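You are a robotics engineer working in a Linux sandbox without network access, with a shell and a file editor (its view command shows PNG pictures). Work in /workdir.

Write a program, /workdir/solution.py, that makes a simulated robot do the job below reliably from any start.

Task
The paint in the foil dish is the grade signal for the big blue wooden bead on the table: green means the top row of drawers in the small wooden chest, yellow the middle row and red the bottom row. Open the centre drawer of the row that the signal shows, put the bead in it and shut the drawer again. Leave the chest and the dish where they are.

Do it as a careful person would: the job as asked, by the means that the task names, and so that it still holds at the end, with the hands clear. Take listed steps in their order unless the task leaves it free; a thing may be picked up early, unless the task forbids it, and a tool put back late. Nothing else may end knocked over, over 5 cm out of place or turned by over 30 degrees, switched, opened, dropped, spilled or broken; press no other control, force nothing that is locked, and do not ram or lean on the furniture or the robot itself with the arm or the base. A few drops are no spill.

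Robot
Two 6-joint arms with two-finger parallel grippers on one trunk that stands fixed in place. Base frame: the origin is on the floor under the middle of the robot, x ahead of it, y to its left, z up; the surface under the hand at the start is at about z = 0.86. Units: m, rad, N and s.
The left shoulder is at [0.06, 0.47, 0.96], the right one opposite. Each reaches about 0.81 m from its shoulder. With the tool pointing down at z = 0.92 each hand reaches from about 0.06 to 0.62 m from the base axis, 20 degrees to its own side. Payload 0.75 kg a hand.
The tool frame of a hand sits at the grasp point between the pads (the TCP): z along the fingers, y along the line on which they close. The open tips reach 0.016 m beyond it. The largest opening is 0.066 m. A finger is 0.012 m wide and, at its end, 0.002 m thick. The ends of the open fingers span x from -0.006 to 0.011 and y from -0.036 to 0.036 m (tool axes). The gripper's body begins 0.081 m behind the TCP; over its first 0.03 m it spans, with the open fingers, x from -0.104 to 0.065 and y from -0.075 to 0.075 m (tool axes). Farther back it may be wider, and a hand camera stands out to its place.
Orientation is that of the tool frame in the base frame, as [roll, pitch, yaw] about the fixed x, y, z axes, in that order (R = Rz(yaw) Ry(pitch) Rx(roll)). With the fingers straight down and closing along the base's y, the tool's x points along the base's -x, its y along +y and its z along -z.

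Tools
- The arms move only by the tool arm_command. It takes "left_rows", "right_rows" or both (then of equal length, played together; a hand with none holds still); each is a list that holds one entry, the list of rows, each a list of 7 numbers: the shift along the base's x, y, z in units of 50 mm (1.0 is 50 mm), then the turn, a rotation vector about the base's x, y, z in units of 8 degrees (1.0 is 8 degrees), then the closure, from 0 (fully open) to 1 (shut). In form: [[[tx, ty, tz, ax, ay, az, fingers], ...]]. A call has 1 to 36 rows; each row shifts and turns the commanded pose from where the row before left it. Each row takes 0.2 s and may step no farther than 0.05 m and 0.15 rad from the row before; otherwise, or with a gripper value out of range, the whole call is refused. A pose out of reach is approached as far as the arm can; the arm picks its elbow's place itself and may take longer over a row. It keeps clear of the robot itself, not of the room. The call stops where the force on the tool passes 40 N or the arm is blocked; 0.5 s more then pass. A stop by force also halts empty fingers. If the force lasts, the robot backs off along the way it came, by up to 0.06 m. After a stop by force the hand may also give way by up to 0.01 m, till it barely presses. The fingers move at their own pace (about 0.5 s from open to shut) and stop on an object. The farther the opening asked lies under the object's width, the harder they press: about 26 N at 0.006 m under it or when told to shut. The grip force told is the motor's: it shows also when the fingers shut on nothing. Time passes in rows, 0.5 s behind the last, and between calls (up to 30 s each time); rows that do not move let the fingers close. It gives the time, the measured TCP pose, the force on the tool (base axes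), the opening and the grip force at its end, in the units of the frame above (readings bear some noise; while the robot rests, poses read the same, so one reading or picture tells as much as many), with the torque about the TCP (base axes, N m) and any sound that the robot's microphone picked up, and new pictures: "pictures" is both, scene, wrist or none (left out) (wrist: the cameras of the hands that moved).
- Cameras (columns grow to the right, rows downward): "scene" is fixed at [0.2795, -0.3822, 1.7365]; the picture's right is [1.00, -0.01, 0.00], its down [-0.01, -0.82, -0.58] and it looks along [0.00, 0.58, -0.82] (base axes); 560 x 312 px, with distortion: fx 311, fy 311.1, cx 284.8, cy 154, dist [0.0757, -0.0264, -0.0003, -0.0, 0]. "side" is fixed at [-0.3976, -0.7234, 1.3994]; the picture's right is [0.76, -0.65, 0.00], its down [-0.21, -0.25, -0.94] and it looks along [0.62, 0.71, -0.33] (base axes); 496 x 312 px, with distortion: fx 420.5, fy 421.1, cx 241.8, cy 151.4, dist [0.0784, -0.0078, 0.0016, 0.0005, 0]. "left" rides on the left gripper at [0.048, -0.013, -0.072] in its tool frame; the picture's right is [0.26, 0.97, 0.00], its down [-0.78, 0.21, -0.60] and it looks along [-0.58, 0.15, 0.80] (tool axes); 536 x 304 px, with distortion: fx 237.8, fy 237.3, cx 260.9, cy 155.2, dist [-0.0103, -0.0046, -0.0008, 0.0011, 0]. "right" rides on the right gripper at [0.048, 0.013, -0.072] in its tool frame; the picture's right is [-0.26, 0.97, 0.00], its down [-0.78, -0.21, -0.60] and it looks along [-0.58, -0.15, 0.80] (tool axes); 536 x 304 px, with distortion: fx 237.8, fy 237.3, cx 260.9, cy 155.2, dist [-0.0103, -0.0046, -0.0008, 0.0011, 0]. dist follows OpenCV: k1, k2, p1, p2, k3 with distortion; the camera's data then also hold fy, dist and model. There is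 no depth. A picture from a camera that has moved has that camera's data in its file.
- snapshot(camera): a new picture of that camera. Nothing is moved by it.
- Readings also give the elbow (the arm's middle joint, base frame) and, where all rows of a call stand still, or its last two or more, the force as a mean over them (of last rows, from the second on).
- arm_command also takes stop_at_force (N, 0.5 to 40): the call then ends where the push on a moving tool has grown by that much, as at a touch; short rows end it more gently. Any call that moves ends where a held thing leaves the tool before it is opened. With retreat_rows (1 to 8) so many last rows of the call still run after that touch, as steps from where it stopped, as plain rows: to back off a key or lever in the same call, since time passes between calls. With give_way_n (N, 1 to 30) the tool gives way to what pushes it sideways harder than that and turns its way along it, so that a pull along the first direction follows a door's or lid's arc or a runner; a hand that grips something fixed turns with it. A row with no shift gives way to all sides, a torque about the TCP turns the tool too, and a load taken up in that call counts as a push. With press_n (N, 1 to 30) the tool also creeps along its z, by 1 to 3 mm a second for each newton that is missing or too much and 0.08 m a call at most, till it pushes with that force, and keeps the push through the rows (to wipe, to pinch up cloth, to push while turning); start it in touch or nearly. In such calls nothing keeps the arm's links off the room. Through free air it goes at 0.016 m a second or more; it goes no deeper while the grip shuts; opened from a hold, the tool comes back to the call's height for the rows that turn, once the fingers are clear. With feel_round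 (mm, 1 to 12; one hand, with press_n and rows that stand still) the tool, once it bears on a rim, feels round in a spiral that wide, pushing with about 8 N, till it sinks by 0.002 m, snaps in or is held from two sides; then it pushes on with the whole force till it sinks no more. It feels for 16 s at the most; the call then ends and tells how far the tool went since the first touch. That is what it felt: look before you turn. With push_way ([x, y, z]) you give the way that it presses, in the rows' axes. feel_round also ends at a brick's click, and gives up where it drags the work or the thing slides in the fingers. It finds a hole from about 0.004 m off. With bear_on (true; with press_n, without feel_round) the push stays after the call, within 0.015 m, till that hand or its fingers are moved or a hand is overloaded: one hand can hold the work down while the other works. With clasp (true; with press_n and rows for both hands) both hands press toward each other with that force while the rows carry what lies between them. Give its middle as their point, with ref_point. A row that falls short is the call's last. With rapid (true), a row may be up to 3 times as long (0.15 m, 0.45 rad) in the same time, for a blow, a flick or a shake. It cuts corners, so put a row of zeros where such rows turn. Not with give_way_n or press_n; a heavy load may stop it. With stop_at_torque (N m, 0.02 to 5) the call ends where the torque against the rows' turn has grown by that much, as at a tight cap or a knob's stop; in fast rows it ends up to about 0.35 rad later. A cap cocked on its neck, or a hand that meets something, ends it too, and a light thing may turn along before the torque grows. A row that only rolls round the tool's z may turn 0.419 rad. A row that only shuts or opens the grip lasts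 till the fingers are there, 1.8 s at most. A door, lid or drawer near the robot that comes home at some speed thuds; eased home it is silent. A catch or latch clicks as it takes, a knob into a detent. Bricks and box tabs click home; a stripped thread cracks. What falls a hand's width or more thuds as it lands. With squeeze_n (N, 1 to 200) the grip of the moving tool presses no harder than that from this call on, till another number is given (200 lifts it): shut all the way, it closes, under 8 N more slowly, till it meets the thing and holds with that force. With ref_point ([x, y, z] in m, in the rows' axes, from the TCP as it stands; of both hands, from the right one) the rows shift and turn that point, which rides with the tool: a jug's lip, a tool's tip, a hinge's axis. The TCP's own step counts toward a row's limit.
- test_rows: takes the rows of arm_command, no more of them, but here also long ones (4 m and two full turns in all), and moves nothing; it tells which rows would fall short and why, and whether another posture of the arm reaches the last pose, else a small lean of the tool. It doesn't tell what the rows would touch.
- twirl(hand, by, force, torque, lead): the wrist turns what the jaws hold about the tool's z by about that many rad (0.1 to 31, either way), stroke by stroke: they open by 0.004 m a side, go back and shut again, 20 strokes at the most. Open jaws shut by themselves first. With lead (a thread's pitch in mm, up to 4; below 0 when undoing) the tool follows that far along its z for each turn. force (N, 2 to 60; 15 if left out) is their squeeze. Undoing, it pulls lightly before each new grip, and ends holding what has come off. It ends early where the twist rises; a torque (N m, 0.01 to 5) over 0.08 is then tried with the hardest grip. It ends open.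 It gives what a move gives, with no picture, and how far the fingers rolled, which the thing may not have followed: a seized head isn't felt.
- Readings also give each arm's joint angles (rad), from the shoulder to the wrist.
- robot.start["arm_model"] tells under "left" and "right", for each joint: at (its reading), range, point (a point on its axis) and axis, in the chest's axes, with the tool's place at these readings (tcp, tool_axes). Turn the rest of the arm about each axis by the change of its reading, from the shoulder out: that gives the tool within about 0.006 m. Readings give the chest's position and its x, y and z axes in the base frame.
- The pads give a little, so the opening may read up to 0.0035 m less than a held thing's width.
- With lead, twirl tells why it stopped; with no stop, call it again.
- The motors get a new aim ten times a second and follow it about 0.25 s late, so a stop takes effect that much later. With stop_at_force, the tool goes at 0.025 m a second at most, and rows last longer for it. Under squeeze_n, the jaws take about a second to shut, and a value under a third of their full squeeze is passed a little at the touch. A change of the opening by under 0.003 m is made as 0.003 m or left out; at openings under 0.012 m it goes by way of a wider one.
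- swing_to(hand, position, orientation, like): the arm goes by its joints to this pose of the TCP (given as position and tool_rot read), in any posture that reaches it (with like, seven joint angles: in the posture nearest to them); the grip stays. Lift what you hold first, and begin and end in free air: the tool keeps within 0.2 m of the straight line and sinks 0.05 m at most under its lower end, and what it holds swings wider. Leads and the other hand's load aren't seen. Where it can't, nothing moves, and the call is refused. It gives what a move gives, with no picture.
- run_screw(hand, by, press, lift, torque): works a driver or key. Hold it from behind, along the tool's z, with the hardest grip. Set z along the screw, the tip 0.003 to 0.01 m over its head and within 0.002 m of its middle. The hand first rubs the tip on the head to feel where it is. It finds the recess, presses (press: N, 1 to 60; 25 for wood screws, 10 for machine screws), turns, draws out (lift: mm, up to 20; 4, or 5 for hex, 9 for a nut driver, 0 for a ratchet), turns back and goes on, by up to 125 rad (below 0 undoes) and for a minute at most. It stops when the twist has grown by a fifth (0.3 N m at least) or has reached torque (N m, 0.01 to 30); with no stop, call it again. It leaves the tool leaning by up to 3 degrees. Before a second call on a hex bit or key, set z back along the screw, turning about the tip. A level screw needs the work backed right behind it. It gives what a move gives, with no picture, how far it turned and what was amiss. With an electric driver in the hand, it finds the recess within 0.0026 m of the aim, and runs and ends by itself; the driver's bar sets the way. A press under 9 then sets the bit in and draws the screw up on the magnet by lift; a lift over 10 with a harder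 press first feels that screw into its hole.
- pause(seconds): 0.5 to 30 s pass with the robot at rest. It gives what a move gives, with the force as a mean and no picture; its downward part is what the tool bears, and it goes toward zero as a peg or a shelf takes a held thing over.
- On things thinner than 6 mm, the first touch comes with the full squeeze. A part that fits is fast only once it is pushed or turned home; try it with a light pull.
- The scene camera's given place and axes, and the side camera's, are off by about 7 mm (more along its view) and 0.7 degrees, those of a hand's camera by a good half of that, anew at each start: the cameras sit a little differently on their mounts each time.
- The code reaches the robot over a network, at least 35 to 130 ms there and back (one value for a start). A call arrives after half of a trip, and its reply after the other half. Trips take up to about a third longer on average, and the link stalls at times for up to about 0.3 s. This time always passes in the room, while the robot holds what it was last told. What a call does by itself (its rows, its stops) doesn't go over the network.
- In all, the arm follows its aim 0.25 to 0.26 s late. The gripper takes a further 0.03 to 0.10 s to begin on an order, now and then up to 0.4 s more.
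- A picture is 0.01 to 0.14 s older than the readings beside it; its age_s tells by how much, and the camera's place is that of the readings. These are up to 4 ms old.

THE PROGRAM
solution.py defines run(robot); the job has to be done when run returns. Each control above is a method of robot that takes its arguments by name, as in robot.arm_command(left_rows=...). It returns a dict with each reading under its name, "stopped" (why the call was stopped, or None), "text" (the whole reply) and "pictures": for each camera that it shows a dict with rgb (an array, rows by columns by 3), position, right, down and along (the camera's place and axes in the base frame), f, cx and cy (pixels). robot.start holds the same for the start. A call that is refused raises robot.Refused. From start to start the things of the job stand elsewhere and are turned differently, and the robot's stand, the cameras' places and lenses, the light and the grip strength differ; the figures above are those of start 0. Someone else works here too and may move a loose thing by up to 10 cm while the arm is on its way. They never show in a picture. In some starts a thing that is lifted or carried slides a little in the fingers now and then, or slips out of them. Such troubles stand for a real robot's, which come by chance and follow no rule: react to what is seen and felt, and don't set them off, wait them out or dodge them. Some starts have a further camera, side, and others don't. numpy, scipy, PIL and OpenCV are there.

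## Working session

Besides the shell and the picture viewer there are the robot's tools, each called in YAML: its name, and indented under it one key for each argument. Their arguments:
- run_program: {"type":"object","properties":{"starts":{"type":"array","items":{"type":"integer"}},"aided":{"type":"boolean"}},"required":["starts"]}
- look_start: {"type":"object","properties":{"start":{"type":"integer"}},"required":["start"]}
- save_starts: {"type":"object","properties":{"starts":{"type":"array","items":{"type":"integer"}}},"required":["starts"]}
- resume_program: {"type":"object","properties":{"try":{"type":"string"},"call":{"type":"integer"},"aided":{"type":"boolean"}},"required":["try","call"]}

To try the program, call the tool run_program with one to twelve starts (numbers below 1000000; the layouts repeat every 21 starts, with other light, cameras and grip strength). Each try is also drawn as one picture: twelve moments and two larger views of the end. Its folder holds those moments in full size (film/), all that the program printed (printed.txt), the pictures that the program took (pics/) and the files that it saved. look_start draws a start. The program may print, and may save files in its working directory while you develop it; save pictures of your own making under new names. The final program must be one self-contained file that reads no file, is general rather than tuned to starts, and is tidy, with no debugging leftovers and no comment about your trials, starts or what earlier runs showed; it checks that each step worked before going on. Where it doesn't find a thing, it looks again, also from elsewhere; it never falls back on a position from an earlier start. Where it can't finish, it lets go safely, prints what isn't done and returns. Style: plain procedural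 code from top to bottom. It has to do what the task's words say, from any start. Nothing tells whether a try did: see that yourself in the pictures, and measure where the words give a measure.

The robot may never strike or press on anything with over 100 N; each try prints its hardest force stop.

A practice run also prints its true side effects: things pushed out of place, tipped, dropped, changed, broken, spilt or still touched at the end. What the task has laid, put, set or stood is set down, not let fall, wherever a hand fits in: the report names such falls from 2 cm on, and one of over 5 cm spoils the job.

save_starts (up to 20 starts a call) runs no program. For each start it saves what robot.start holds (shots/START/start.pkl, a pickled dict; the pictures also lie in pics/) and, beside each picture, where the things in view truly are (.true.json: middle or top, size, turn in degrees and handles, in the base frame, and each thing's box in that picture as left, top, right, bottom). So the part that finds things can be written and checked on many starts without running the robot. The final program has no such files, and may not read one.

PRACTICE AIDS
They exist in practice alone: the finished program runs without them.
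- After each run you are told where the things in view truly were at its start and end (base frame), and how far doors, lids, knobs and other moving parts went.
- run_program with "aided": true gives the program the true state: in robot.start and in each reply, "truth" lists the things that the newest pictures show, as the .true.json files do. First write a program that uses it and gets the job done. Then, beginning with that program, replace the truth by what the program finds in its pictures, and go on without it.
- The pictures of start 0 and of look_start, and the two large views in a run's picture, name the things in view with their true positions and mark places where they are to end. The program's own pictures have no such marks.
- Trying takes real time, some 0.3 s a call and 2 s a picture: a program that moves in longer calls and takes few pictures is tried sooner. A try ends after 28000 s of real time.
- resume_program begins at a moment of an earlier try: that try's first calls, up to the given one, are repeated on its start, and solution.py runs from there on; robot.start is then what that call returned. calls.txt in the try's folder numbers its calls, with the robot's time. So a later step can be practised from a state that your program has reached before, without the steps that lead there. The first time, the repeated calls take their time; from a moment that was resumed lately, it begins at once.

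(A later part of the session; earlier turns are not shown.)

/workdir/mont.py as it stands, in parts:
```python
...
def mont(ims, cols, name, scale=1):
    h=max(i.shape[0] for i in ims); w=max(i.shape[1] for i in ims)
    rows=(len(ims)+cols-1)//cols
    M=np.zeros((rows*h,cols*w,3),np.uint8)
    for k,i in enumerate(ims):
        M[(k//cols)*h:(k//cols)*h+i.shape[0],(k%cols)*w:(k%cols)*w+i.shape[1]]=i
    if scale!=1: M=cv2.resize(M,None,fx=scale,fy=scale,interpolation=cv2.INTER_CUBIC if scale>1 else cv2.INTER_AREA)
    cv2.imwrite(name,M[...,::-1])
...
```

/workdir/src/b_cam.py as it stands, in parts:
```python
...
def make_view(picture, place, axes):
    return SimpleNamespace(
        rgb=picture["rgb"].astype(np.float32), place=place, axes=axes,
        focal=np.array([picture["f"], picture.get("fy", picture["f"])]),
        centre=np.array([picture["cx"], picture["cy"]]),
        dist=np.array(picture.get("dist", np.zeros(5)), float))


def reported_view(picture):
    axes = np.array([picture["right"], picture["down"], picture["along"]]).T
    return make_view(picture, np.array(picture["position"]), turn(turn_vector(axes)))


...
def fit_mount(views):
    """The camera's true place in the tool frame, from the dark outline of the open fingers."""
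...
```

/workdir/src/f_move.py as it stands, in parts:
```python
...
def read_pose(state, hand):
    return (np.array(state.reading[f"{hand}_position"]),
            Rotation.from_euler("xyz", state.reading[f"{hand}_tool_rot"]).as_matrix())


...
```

```bash
cd /workdir && cat dbg.py e4.py showlog.py mont.py t6.py
```

```text
# ---- development logging
import pickle as _pk
np.set_printoptions(precision=4,suppress=True,linewidth=200)
LOG=[]
class Rec:
    def __init__(s,robot): s.r=robot; s.start=robot.start; s.Refused=robot.Refused; s.tag=''; LOG.append(('start',dict(robot.start)))
    def __getattr__(s,n):
        f=getattr(s.r,n)
        def g(**k):
            r=f(**k); LOG.append((s.tag,dict(r,args=k,fn=n))); return r
        return g
def save(): _pk.dump(LOG,open('log.pkl','wb'))
def rep(state,hand,tag):
    r=state.reading; p,R=true_pose(state,hand)
    print(len(LOG)-1,tag,'t',r['time'],'p',p,'lag',((read_pose(state,hand)[0]-state.aim[hand][0])*1000).round(1),'F',r[hand+'_contact_force'],'w',r[hand+'_width'],r[hand+'_grasp_force'],r['stopped'],[l for l in r['text'].split('\n') if 'sound' in l or 'heard' in l])
CELLS=[(c,r) for c in(-1,0,1) for r in range(3)]
def relook(state,hand,cells,spread):
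    v=look(state,hand); O=state.origin
    f,ok=fit_labels(moved_view(v,v.place-O,v.axes),cells,spread)
    if len(ok)>=3:
        R=f.axes@state.mount[hand][1].T; p=f.place+O-R@state.mount[hand][0]
        pr,Rr=read_pose(state,hand); state.shift[hand]=pr-p; state.twist[hand]=Rr@R.T
    print('  look',len(LOG)-1,len(ok),'shift',(state.shift[hand]*1000).round(1),'twist',np.degrees(turn_vector(state.twist[hand])).round(1))
    return v

def run(robot):
    robot=Rec(robot); state=new_state(robot); state.origin=O=np.array([0.465,0.04,0.86])
    try:
        robot.tag='survey'
        for h in('right','left'):
            move(state,h,np.array([0.21,0.23*SIDE[h],1.17]),attitude(15)); v=look(state,h)
            m=state.mount[h]; state.mount[h]=(fit_mount([moved_view(v,*m),make_view(robot.start['pictures'][h],*m)]),m[1]); print('mount',(state.mount[h][0]-m[0])*1000)
        robot.snapshot(camera='scene')
        move(state,'right',np.array([0.26,-0.40,1.15]),attitude(0)); look(state,'right')
        h='left'; robot.tag='front'
        move(state,h,np.array([0.24,0.04,1.09]),attitude(35)); relook(state,h,CELLS,0.07)
        row=0
        A=attitude(56); knob=O+[-KNOB_OUT,0,ROW_Z[row]-KNOB_DROP]; G=knob-A@[0.003,0,0.007]
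        move(state,h,G+[-0.10,0,0.05],A); relook(state,h,CELLS,0.02)
        move(state,h,G+[-0.03,0,0.012],A); relook(state,h,CELLS,0.02)
        print(settle(state,h,G+[-0.03,0,0])); rep(state,h,'pre')
        nudge(state,h,np.array([0.026,0,0])); rep(state,h,'near')
        print(settle(state,h,G)); rep(state,h,'at'); relook(state,h,CELLS,0.01)
        set_fingers(state,h,0); rep(state,h,'grip')
        for k in range(5):
            nudge(state,h,np.array([-0.022,0,0]),step=0.007); rep(state,h,'pull')
        set_fingers(state,h,0.066); rep(state,h,'open')
        robot.tag='drawer'
        nudge(state,h,np.array([-0.03,0,0.01])); look(state,h)
        cs=[c for c in CELLS if c!=(0,row)]
        move(state,h,O+[-0.15,0,0.15],attitude(30)); relook(state,h,cs,0.02)
        move(state,h,O+[-0.09,0.0,0.15],attitude(5)); relook(state,h,cs,0.02)
        move(state,h,O+[-0.10,0.06,0.15],attitude(5,0,-15)); relook(state,h,cs,0.02)
        move(state,h,O+[-0.10,-0.04,0.15],attitude(10,-60,5)); relook(state,h,cs,0.02)
        robot.tag='bead'
        A=attitude(42,-66,-66); B=np.array([0.34,-0.16,0.868]); G=B-A@[0.003,0,0.0095]
        move(state,h,G-0.10*A[:,2]+[-0.03,0,0.06],A); look(state,h)
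        move(state,h,G-0.07*A[:,2],A); set_fingers(state,h,0.045); look(state,h)
        move(state,h,G-0.02*A[:,2]+[0,0,0.01],A); look(state,h)
        move(state,h,G+[0,0,0.012],A); look(state,h); rep(state,h,'low')
        move(state,h,G-0.10*A[:,2]+[-0.03,0,0.06],A)
    finally: save()
import pickle,sys,cv2,numpy as np
from mont import mont
L=pickle.load(open(sys.argv[1],'rb'))
cams=sys.argv[2].split(','); ims=[]
sel=sys.argv[4].split(',') if len(sys.argv)>4 else None
for i,(tag,r) in enumerate(L):
    if sel and str(i) not in sel: continue
    for c,p in r.get('pictures',{}).items():
        if c in cams:
            im=p['rgb'].copy()
            if c in('left','right'): im=im[::-1,::-1].copy()
            cv2.putText(im,f'{i} {tag} {c}',(5,15),0,0.5,(255,0,255),1); ims.append(im)
mont(ims,int(sys.argv[3]),'v/log.png',scale=float(sys.argv[5]) if len(sys.argv)>5 else 1)
import pickle, numpy as np, cv2, sys
def mont(ims, cols, name, scale=1):
    h=max(i.shape[0] for i in ims); w=max(i.shape[1] for i in ims)
    rows=(len(ims)+cols-1)//cols
    M=np.zeros((rows*h,cols*w,3),np.uint8)
    for k,i in enumerate(ims):
        M[(k//cols)*h:(k//cols)*h+i.shape[0],(k%cols)*w:(k%cols)*w+i.shape[1]]=i
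    if scale!=1: M=cv2.resize(M,None,fx=scale,fy=scale,interpolation=cv2.INTER_CUBIC if scale>1 else cv2.INTER_AREA)
    cv2.imwrite(name,M[...,::-1])
if __name__=='__main__':
  for cam in ['scene','right','side','left']:
    ims=[]
    for s in range(12):
        d=pickle.load(open(f'shots/{s}/start.pkl','rb'))
        im=d['pictures'][cam]['rgb'].copy()
        cv2.putText(im,str(s),(5,20),0,0.7,(255,0,255),2)
        ims.append(im)
    mont(ims,3,f'v/m_{cam}.png')
exec(''.join(open('src/'+f).read() for f in['a_head.py']))
np.set_printoptions(precision=3,suppress=True,linewidth=200)
def hand_balls(hand, opening):
    rods=[((-0.02,0,-0.115),(-0.06,0,-0.12),0.02),((0,0,-0.14),(0,0,-0.2),0.042),((0.025,-0.008*SIDE[hand],-0.085),(0.053,-0.013*SIDE[hand],-0.078),0.014)]
    for s in(1,-1):
        y=opening/2
        rods+=[((-0.001+0.014*s,-0.062,-0.087),(-0.001+0.014*s,0.062,-0.087),0.015),((-0.096,0.009*s,-0.108),(-0.075,0.009*s,-0.12),0.019)]
        for xt,xb in((-0.001,-0.021),(0.007,0.021)):
            tip=(xt,s*(y+0.001),0.015)
            rods+=[(tip,(xb,s*(y+0.007),-0.04),0.0015),(tip,(0.85*xb,s*(y+0.025),-0.038),0.0015),((0.85*xb,s*(y+0.018),-0.045),(0.85*xb,s*(y+0.018),-0.07),0.008)]
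    B=[]
    for a,b,r in rods:
        a,b=np.array(a),np.array(b); n=int(np.linalg.norm(b-a)/max(0.007,r))+2
        B+=[[*p,r] for p in np.linspace(a,b,n)]
    return np.array(B)
def boxes(row,d):
    B=[((0,-0.189,0),(0.15,0.189,0.198))]
    for r in range(3):
        x=-d if r==row else 0
        B.append(((x-0.017,-0.008,ROW_Z[r]-0.018),(x,0.008,ROW_Z[r]-0.002)))
        for c in(-1,1): B.append(((-0.017,c*0.124-0.008,ROW_Z[r]-0.018),(0,c*0.124+0.008,ROW_Z[r]-0.002)))
    z=ROW_Z[row]
    B+=[((-d,-0.058,z-0.029),(-d+0.008,0.058,z+0.029)),((-d,0.052,z-0.029),(0,0.058,z+0.025)),((-d,-0.058,z-0.029),(0,-0.052,z+0.025))]
    return np.array(B)
def clear(P,r,B):
    q=np.abs(P[...,None,:]-B.mean(1))-(B[:,1]-B[:,0])/2
    d=np.linalg.norm(np.maximum(q,0),axis=-1)+np.minimum(q.max(-1),0)
    return (d.min(-1)-r).min(-1)
O=np.array([0.465,0.04,0.86]); d=0.103
for hand in('right','left'):
  H=hand_balls(hand,0.032).astype(np.float32); print(len(H))
  par=[(l,t,(t+o+180+SIDE[hand]*50)%360-180-SIDE[hand]*50) for l in range(0,51,5) for t in range(-90,91,10) for o in(-20,0,20,160,180,200)]
  A=np.array([attitude(*p) for p in par]); par=np.array(par)
  for row in(0,1,2):
    res=[]
    for u in(0.03,0.04,0.05,0.06,0.07,0.078):
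      for y in(-0.02,0,0.02):
        b=np.array([-u,y,ROW_Z[row]-0.024+0.011]); p=b-A@[0.003,0,0.0095]
        sh=np.array([0.06,0.47*SIDE[hand],0.96])
        w=p+O-0.2*A[:,:,2]
        up=-A[:,:,2]*0.06/-A[:,2:,2]
        ok=(np.linalg.norm(w-sh,axis=1)<0.585)&(np.linalg.norm(w+up-sh,axis=1)<0.59)
        waist=np.degrees(np.arctan2(w[:,1]-sh[1],w[:,0]-sh[0])); ok&=np.abs(par[:,2]-waist)<160
        if not ok.any(): continue
        P=(p[ok,None]+np.einsum('nij,kj->nki',A[ok],H[:,:3])).astype(np.float32)
        c=clear(P,H[:,3],boxes(row,d).astype(np.float32))
        for back in(0,1):
            m=(np.cos(np.radians(par[ok][:,2]-par[ok][:,1]))<0)==back
            if m.any():
                k=np.argmax(np.where(m,c,-1)); res.append((round(c[k]*1000,1),u,y,par[ok][k].tolist(),back))
    for back in(0,1):
        print(hand,row,back,[tuple(map(lambda v:v if isinstance(v,list) else float(v),max([r for r in res if r[1]==u and r[4]==back],default=(0,))[:4])) for u in(0.03,0.04,0.05,0.06,0.07,0.078)])
```

```bash
cd /workdir && python showlog.py runs/006_start4/log.pkl left,right,scene,side 4 && ls runs/006_start4 && cat runs/006_start4/printed.txt
```

```text
calls.txt
film
film.png
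log.pkl
pics
printed.txt
solution.py
mount [ 5.4  4.7 -3.9]
mount [-1.1  2.1 -1.5]
  look 9 7 shift [ -5.9 -14.7   5.3] twist [ 0.1 -4.2 -4.3]
  look 11 7 shift [-15.  -22.2   4.3] twist [ 2.  -2.4 -6.3]
  look 13 2 shift [-15.  -22.2   4.3] twist [ 2.  -2.4 -6.3]
0.00038372516713301046
15 pre t 18.2 p [0.4168 0.0398 0.8917] lag [-4.4  3.7 -3.4] F [-6.8, 13.9, 3.6] w 0.066 0.0 None []
16 near t 19.4 p [0.4431 0.0393 0.8907] lag [-4.1  3.2 -4.4] F [-7.7, 14.3, 3.5] w 0.066 0.1 None []
0.0012013208440039972
17 at t 20.1 p [0.446  0.0398 0.8906] lag [-4.4  3.  -5.1] F [-7.0, 13.0, 3.1] w 0.066 0.1 None []
  look 18 1 shift [-15.  -22.2   4.3] twist [ 2.  -2.4 -6.3]
19 grip t 22.6 p [0.4464 0.0394 0.8908] lag [-4.   2.6 -4.9] F [-8.1, 13.7, 4.2] w 0.017 27.4 None []
20 pull t 23.9 p [0.4325 0.0391 0.8905] lag [ 4.1  2.3 -5.2] F [9.3, -13.2, 1.4] w 0.017 26.4 None []
21 pull t 25.3 p [0.4105 0.0393 0.8902] lag [ 4.1  2.5 -5.5] F [9.9, -13.0, 2.3] w 0.017 27.2 None []
22 pull t 26.7 p [0.389  0.0395 0.8898] lag [ 4.6  2.7 -5.9] F [7.4, -10.5, 0.7] w 0.017 27.1 None []
23 pull t 28.0 p [0.366  0.0397 0.8896] lag [ 3.6  2.9 -6.1] F [7.3, -13.2, 0.3] w 0.017 27.2 None []
24 pull t 29.4 p [0.3451 0.0397 0.8894] lag [ 4.7  2.9 -6.3] F [6.4, -12.0, 0.2] w 0.017 27.0 None []
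25 open t 31.0 p [0.3391 0.0394 0.8863] lag [-1.3  2.6 -9.4] F [2.0, -6.1, -1.0] w 0.0658 0.0 None []
  look 29 6 shift [ -6.4 -15.3   5. ] twist [ 0.4 -4.  -5.1]
  look 31 3 shift [-2.2 -9.6 -0.7] twist [ 0.3 -4.5 -3.5]
  look 33 3 shift [ -0.7 -10.4   0.1] twist [ 0.8 -4.5 -3.9]
  look 35 3 shift [-15.8   4.4   1. ] twist [ 0.3 -8.8 -3.2]
44 low t 53.3 p [ 0.334  -0.1524  0.8824] lag [-4.3  3.8 -6.7] F [-6.7, 19.4, 1.4] w 0.0447 0.1 None []
```

View /workdir/v/log.png

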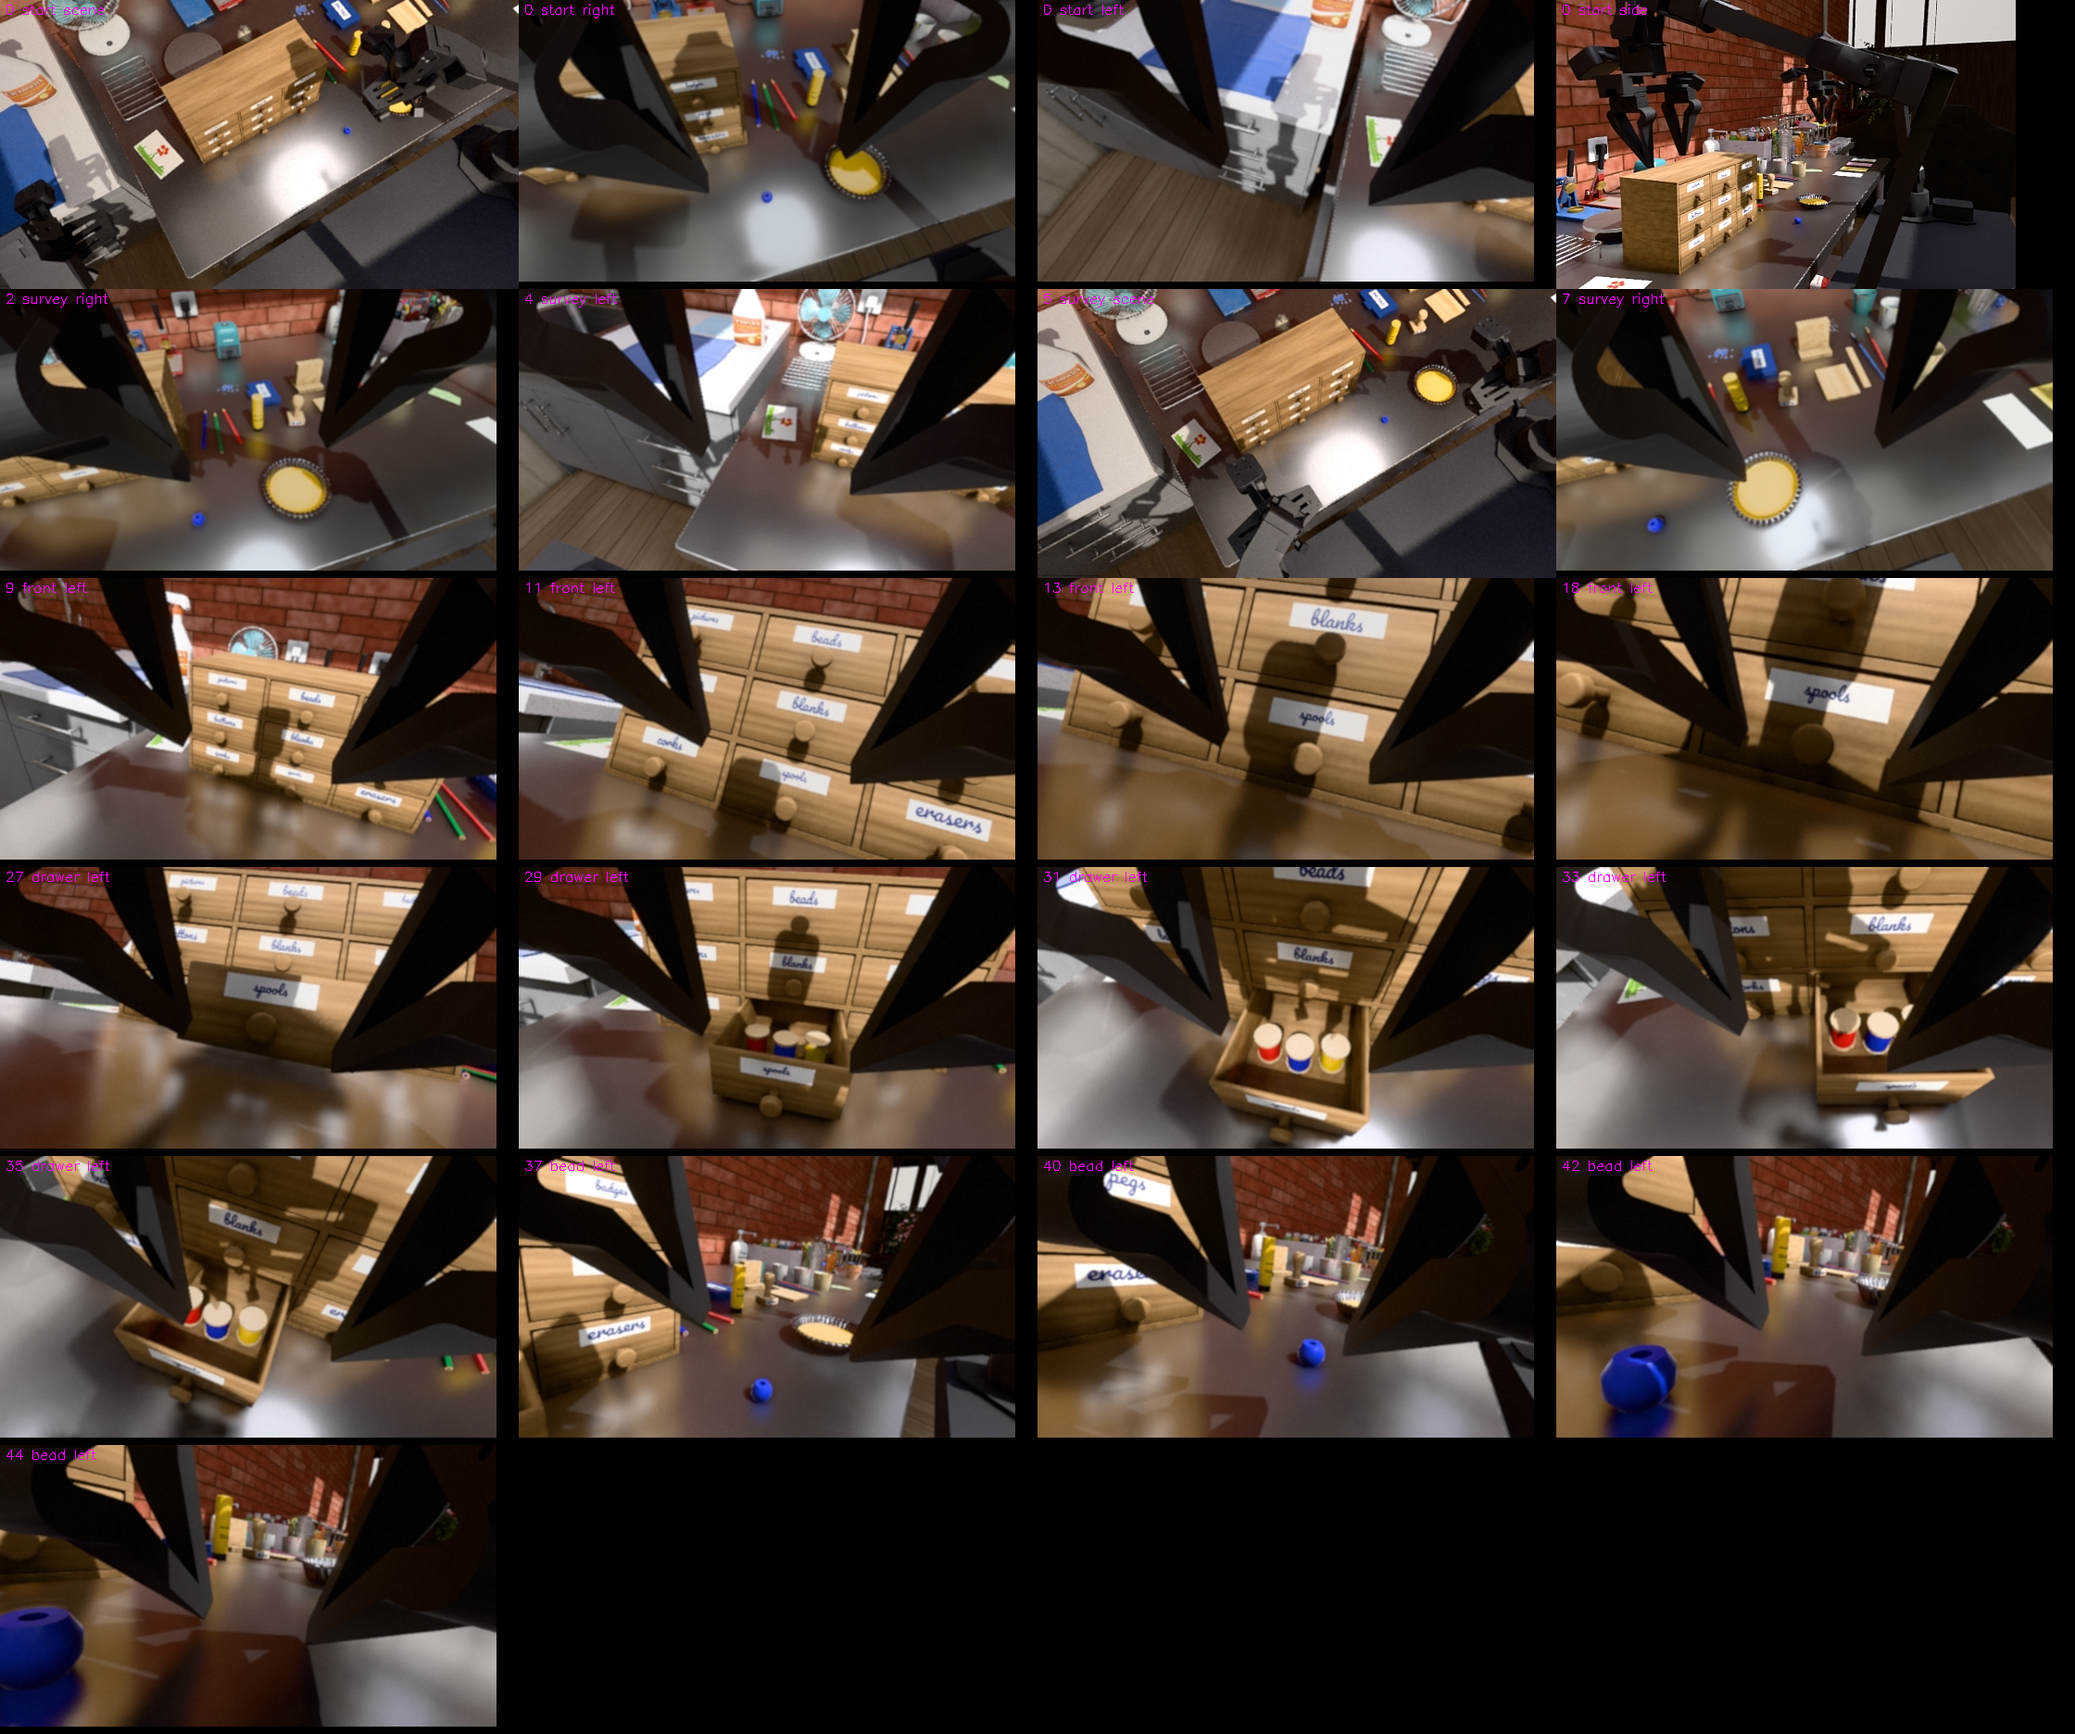

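```bash
cd /workdir && cat > t7.py <<'E'
import pickle,sys,cv2,numpy as np
from mont import mont
ims=[]
for s in(21,30,7):
    L=pickle.load(open(f'runs/006_start{s}/log.pkl','rb'))
    for i,(tag,r) in enumerate(L):
        if tag in('survey','bead'):
          for c,p in r.get('pictures',{}).items():
            im=p['rgb'].copy()
            if c in('left','right'): im=im[::-1,::-1].copy()
            cv2.putText(im,f'{s} {i} {tag} {c}',(5,15),0,0.5,(255,0,255),1); ims.append(im)
mont(ims,4,'v/log.png',0.85)
E
python t7.py; for s in 21 30 7; do grep -E "look|mount" runs/006_start$s/printed.txt; done
```

```text
mount [-8.8 -4.7 12.2]
mount [-1.1 -1.7 -5.7]
  look 9 8 shift [-3.6 -0.7  0.9] twist [-0.5  2.7 -2.1]
  look 11 7 shift [-3.6  1.6 -1.1] twist [ 0.2  2.4 -0.8]
  look 13 2 shift [-3.6  1.6 -1.1] twist [ 0.2  2.4 -0.8]
  look 18 2 shift [-3.6  1.6 -1.1] twist [ 0.2  2.4 -0.8]
  look 29 5 shift [-3.6 -2.3  1.4] twist [-1.1  2.3 -1.7]
  look 31 4 shift [-2.1 -2.8  3.3] twist [-2.6  1.4 -2.3]
  look 33 4 shift [-2.  -3.4  3.7] twist [-2.7  1.8 -2. ]
  look 35 1 shift [-2.  -3.4  3.7] twist [-2.7  1.8 -2. ]
mount [ 5.6 -0.4 -9.9]
mount [ 1.5  0.4 -3. ]
  look 9 7 shift [-1.2 -0.3 -1.5] twist [-1.3  0.8  1.1]
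  look 11 6 shift [ 0.2  1.8 -1.5] twist [-1.5  0.8  1.4]
  look 13 2 shift [ 0.2  1.8 -1.5] twist [-1.5  0.8  1.4]
  look 18 1 shift [ 0.2  1.8 -1.5] twist [-1.5  0.8  1.4]
  look 29 5 shift [-1.2  0.4  0. ] twist [-1.4  1.   1.3]
  look 31 3 shift [-0.6 -0.7  0.7] twist [-1.2  0.7  1.2]
  look 33 3 shift [-0.8 -2.1  0.5] twist [-1.2  0.5  1.7]
  look 35 3 shift [3.7 8.2 1.4] twist [-1.8  2.1  0.6]
mount [-0.6  0.4 -2.6]
mount [  9.2  -2.1 -10.9]
  look 9 8 shift [ 3.1 -7.1  6.7] twist [ 4.6 -3.5 -7. ]
  look 11 7 shift [ -5.3 -15.2   7.2] twist [ 7.1 -3.1 -7. ]
  look 13 4 shift [ -5.4 -16.1   6.7] twist [ 7.5 -2.7 -7.2]
  look 22 2 shift [ -5.4 -16.1   6.7] twist [ 7.5 -2.7 -7.2]
  look 33 4 shift [ 2.  -9.1  5.7] twist [ 5.  -3.1 -7.5]
  look 35 2 shift [ 2.  -9.1  5.7] twist [ 5.  -3.1 -7.5]
  look 37 3 shift [ 3.5 -4.2  0.6] twist [ 3.3 -2.8 -8.1]
  look 39 2 shift [ 3.5 -4.2  0.6] twist [ 3.3 -2.8 -8.1]
```

View /workdir/v/log.png

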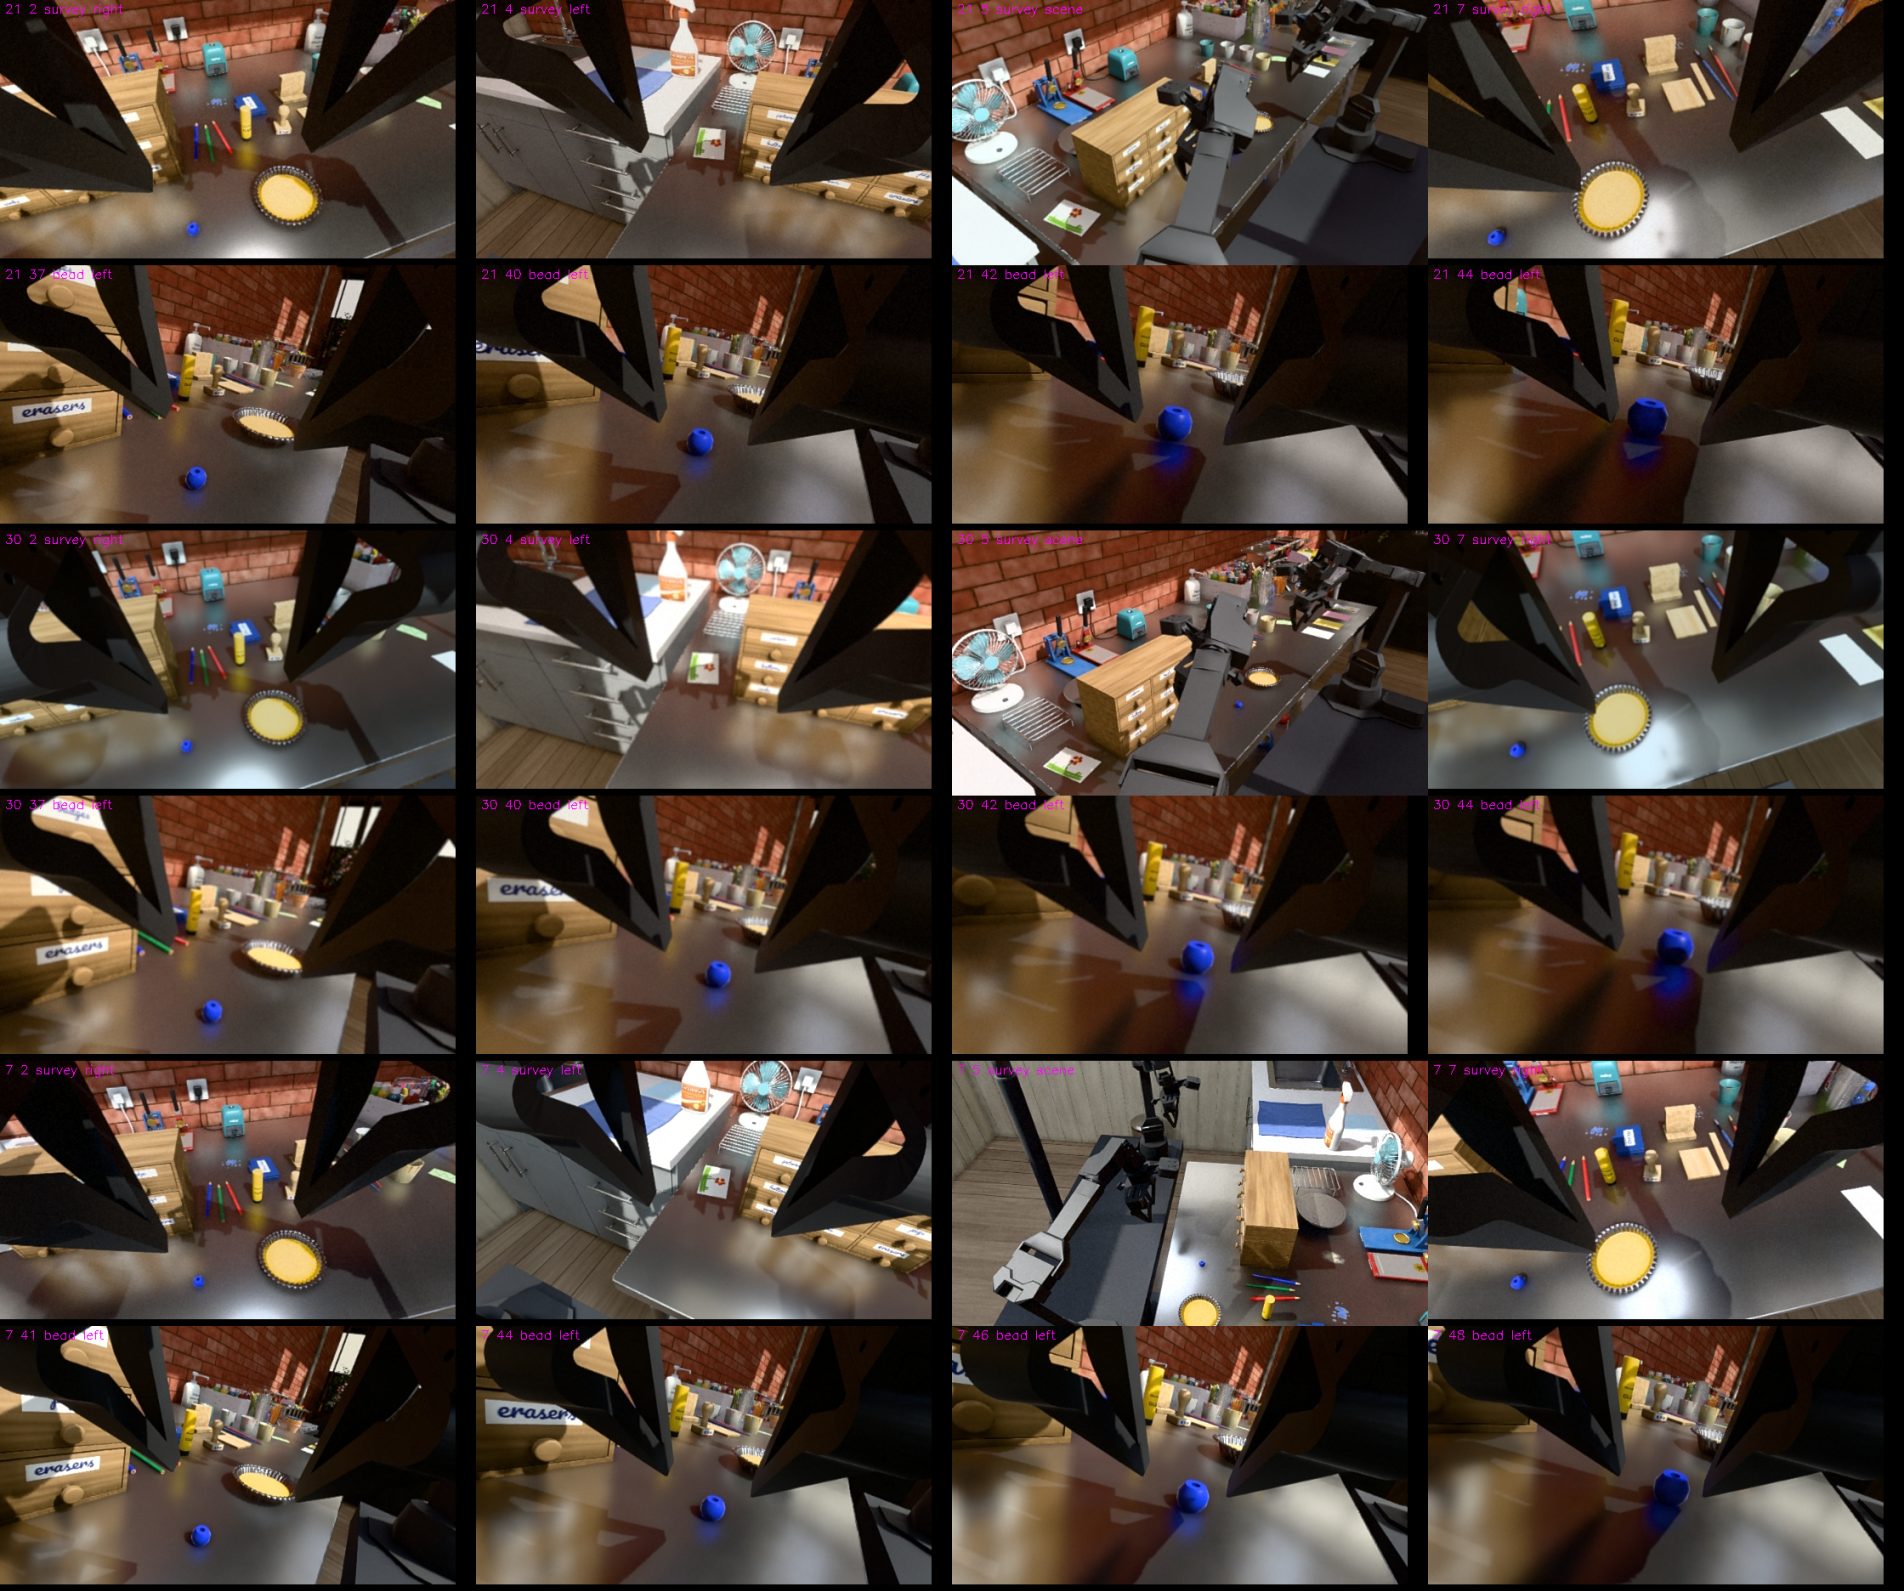

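```bash
cd /workdir && cat > lib.py <<'E'
import pickle,sys,glob,json,time
exec(''.join(open(f).read() for f in sorted(glob.glob('src/*.py'))))
from mont import mont
np.set_printoptions(precision=3,suppress=True,linewidth=200)
def load(run): return pickle.load(open(glob.glob(f'runs/{run}*/log.pkl')[0],'rb'))
def pose_of(r,h): return np.array(r[h+'_position']),Rotation.from_euler('xyz',r[h+'_tool_rot']).as_matrix()
def mount_of(L,h):
    st=L[0][1]; p,R=pose_of(st,h); c=reported_view(st['pictures'][h]); m=(R.T@(c.place-p),R.T@c.axes)
    vs=[make_view(r['pictures'][h],*m) for t,r in L if h in r.get('pictures',{}) and r.get(h+'_width',0)>0.064][:2]
    return fit_mount(vs),m[1]
def hview(r,h,m,shift=np.zeros(3),twist=np.eye(3)):
    p,R=pose_of(r,h); p=p-shift; R=twist.T@R
    return make_view(r['pictures'][h],p+R@m[0],R@m[1])
E
cat > t8.py <<'E'
from lib import *
ims=[]
for s in(4,21,30,7):
    L=load(f'006_start{s}')
    for i,(tag,r) in enumerate(L):
        if tag=='bead' and r.get('pictures'):
            im=r['pictures']['left']['rgb']; f=im.astype(np.float32)
            b=cv2.GaussianBlur(f[...,2]-f[...,:2].max(2),(0,0),8); y,x=np.unravel_index(b.argmax(),b.shape)
            c=cv2.getRectSubPix(im,(90,90),(float(x),float(y)))[::-1,::-1]
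            c=(255*(c/255.)**0.7).astype(np.uint8)
            ims.append(cv2.resize(c,None,fx=3,fy=3,interpolation=cv2.INTER_NEAREST))
mont(ims,8,'v/log.png',0.9)
E
python t8.py
```

```text
(no output)
```

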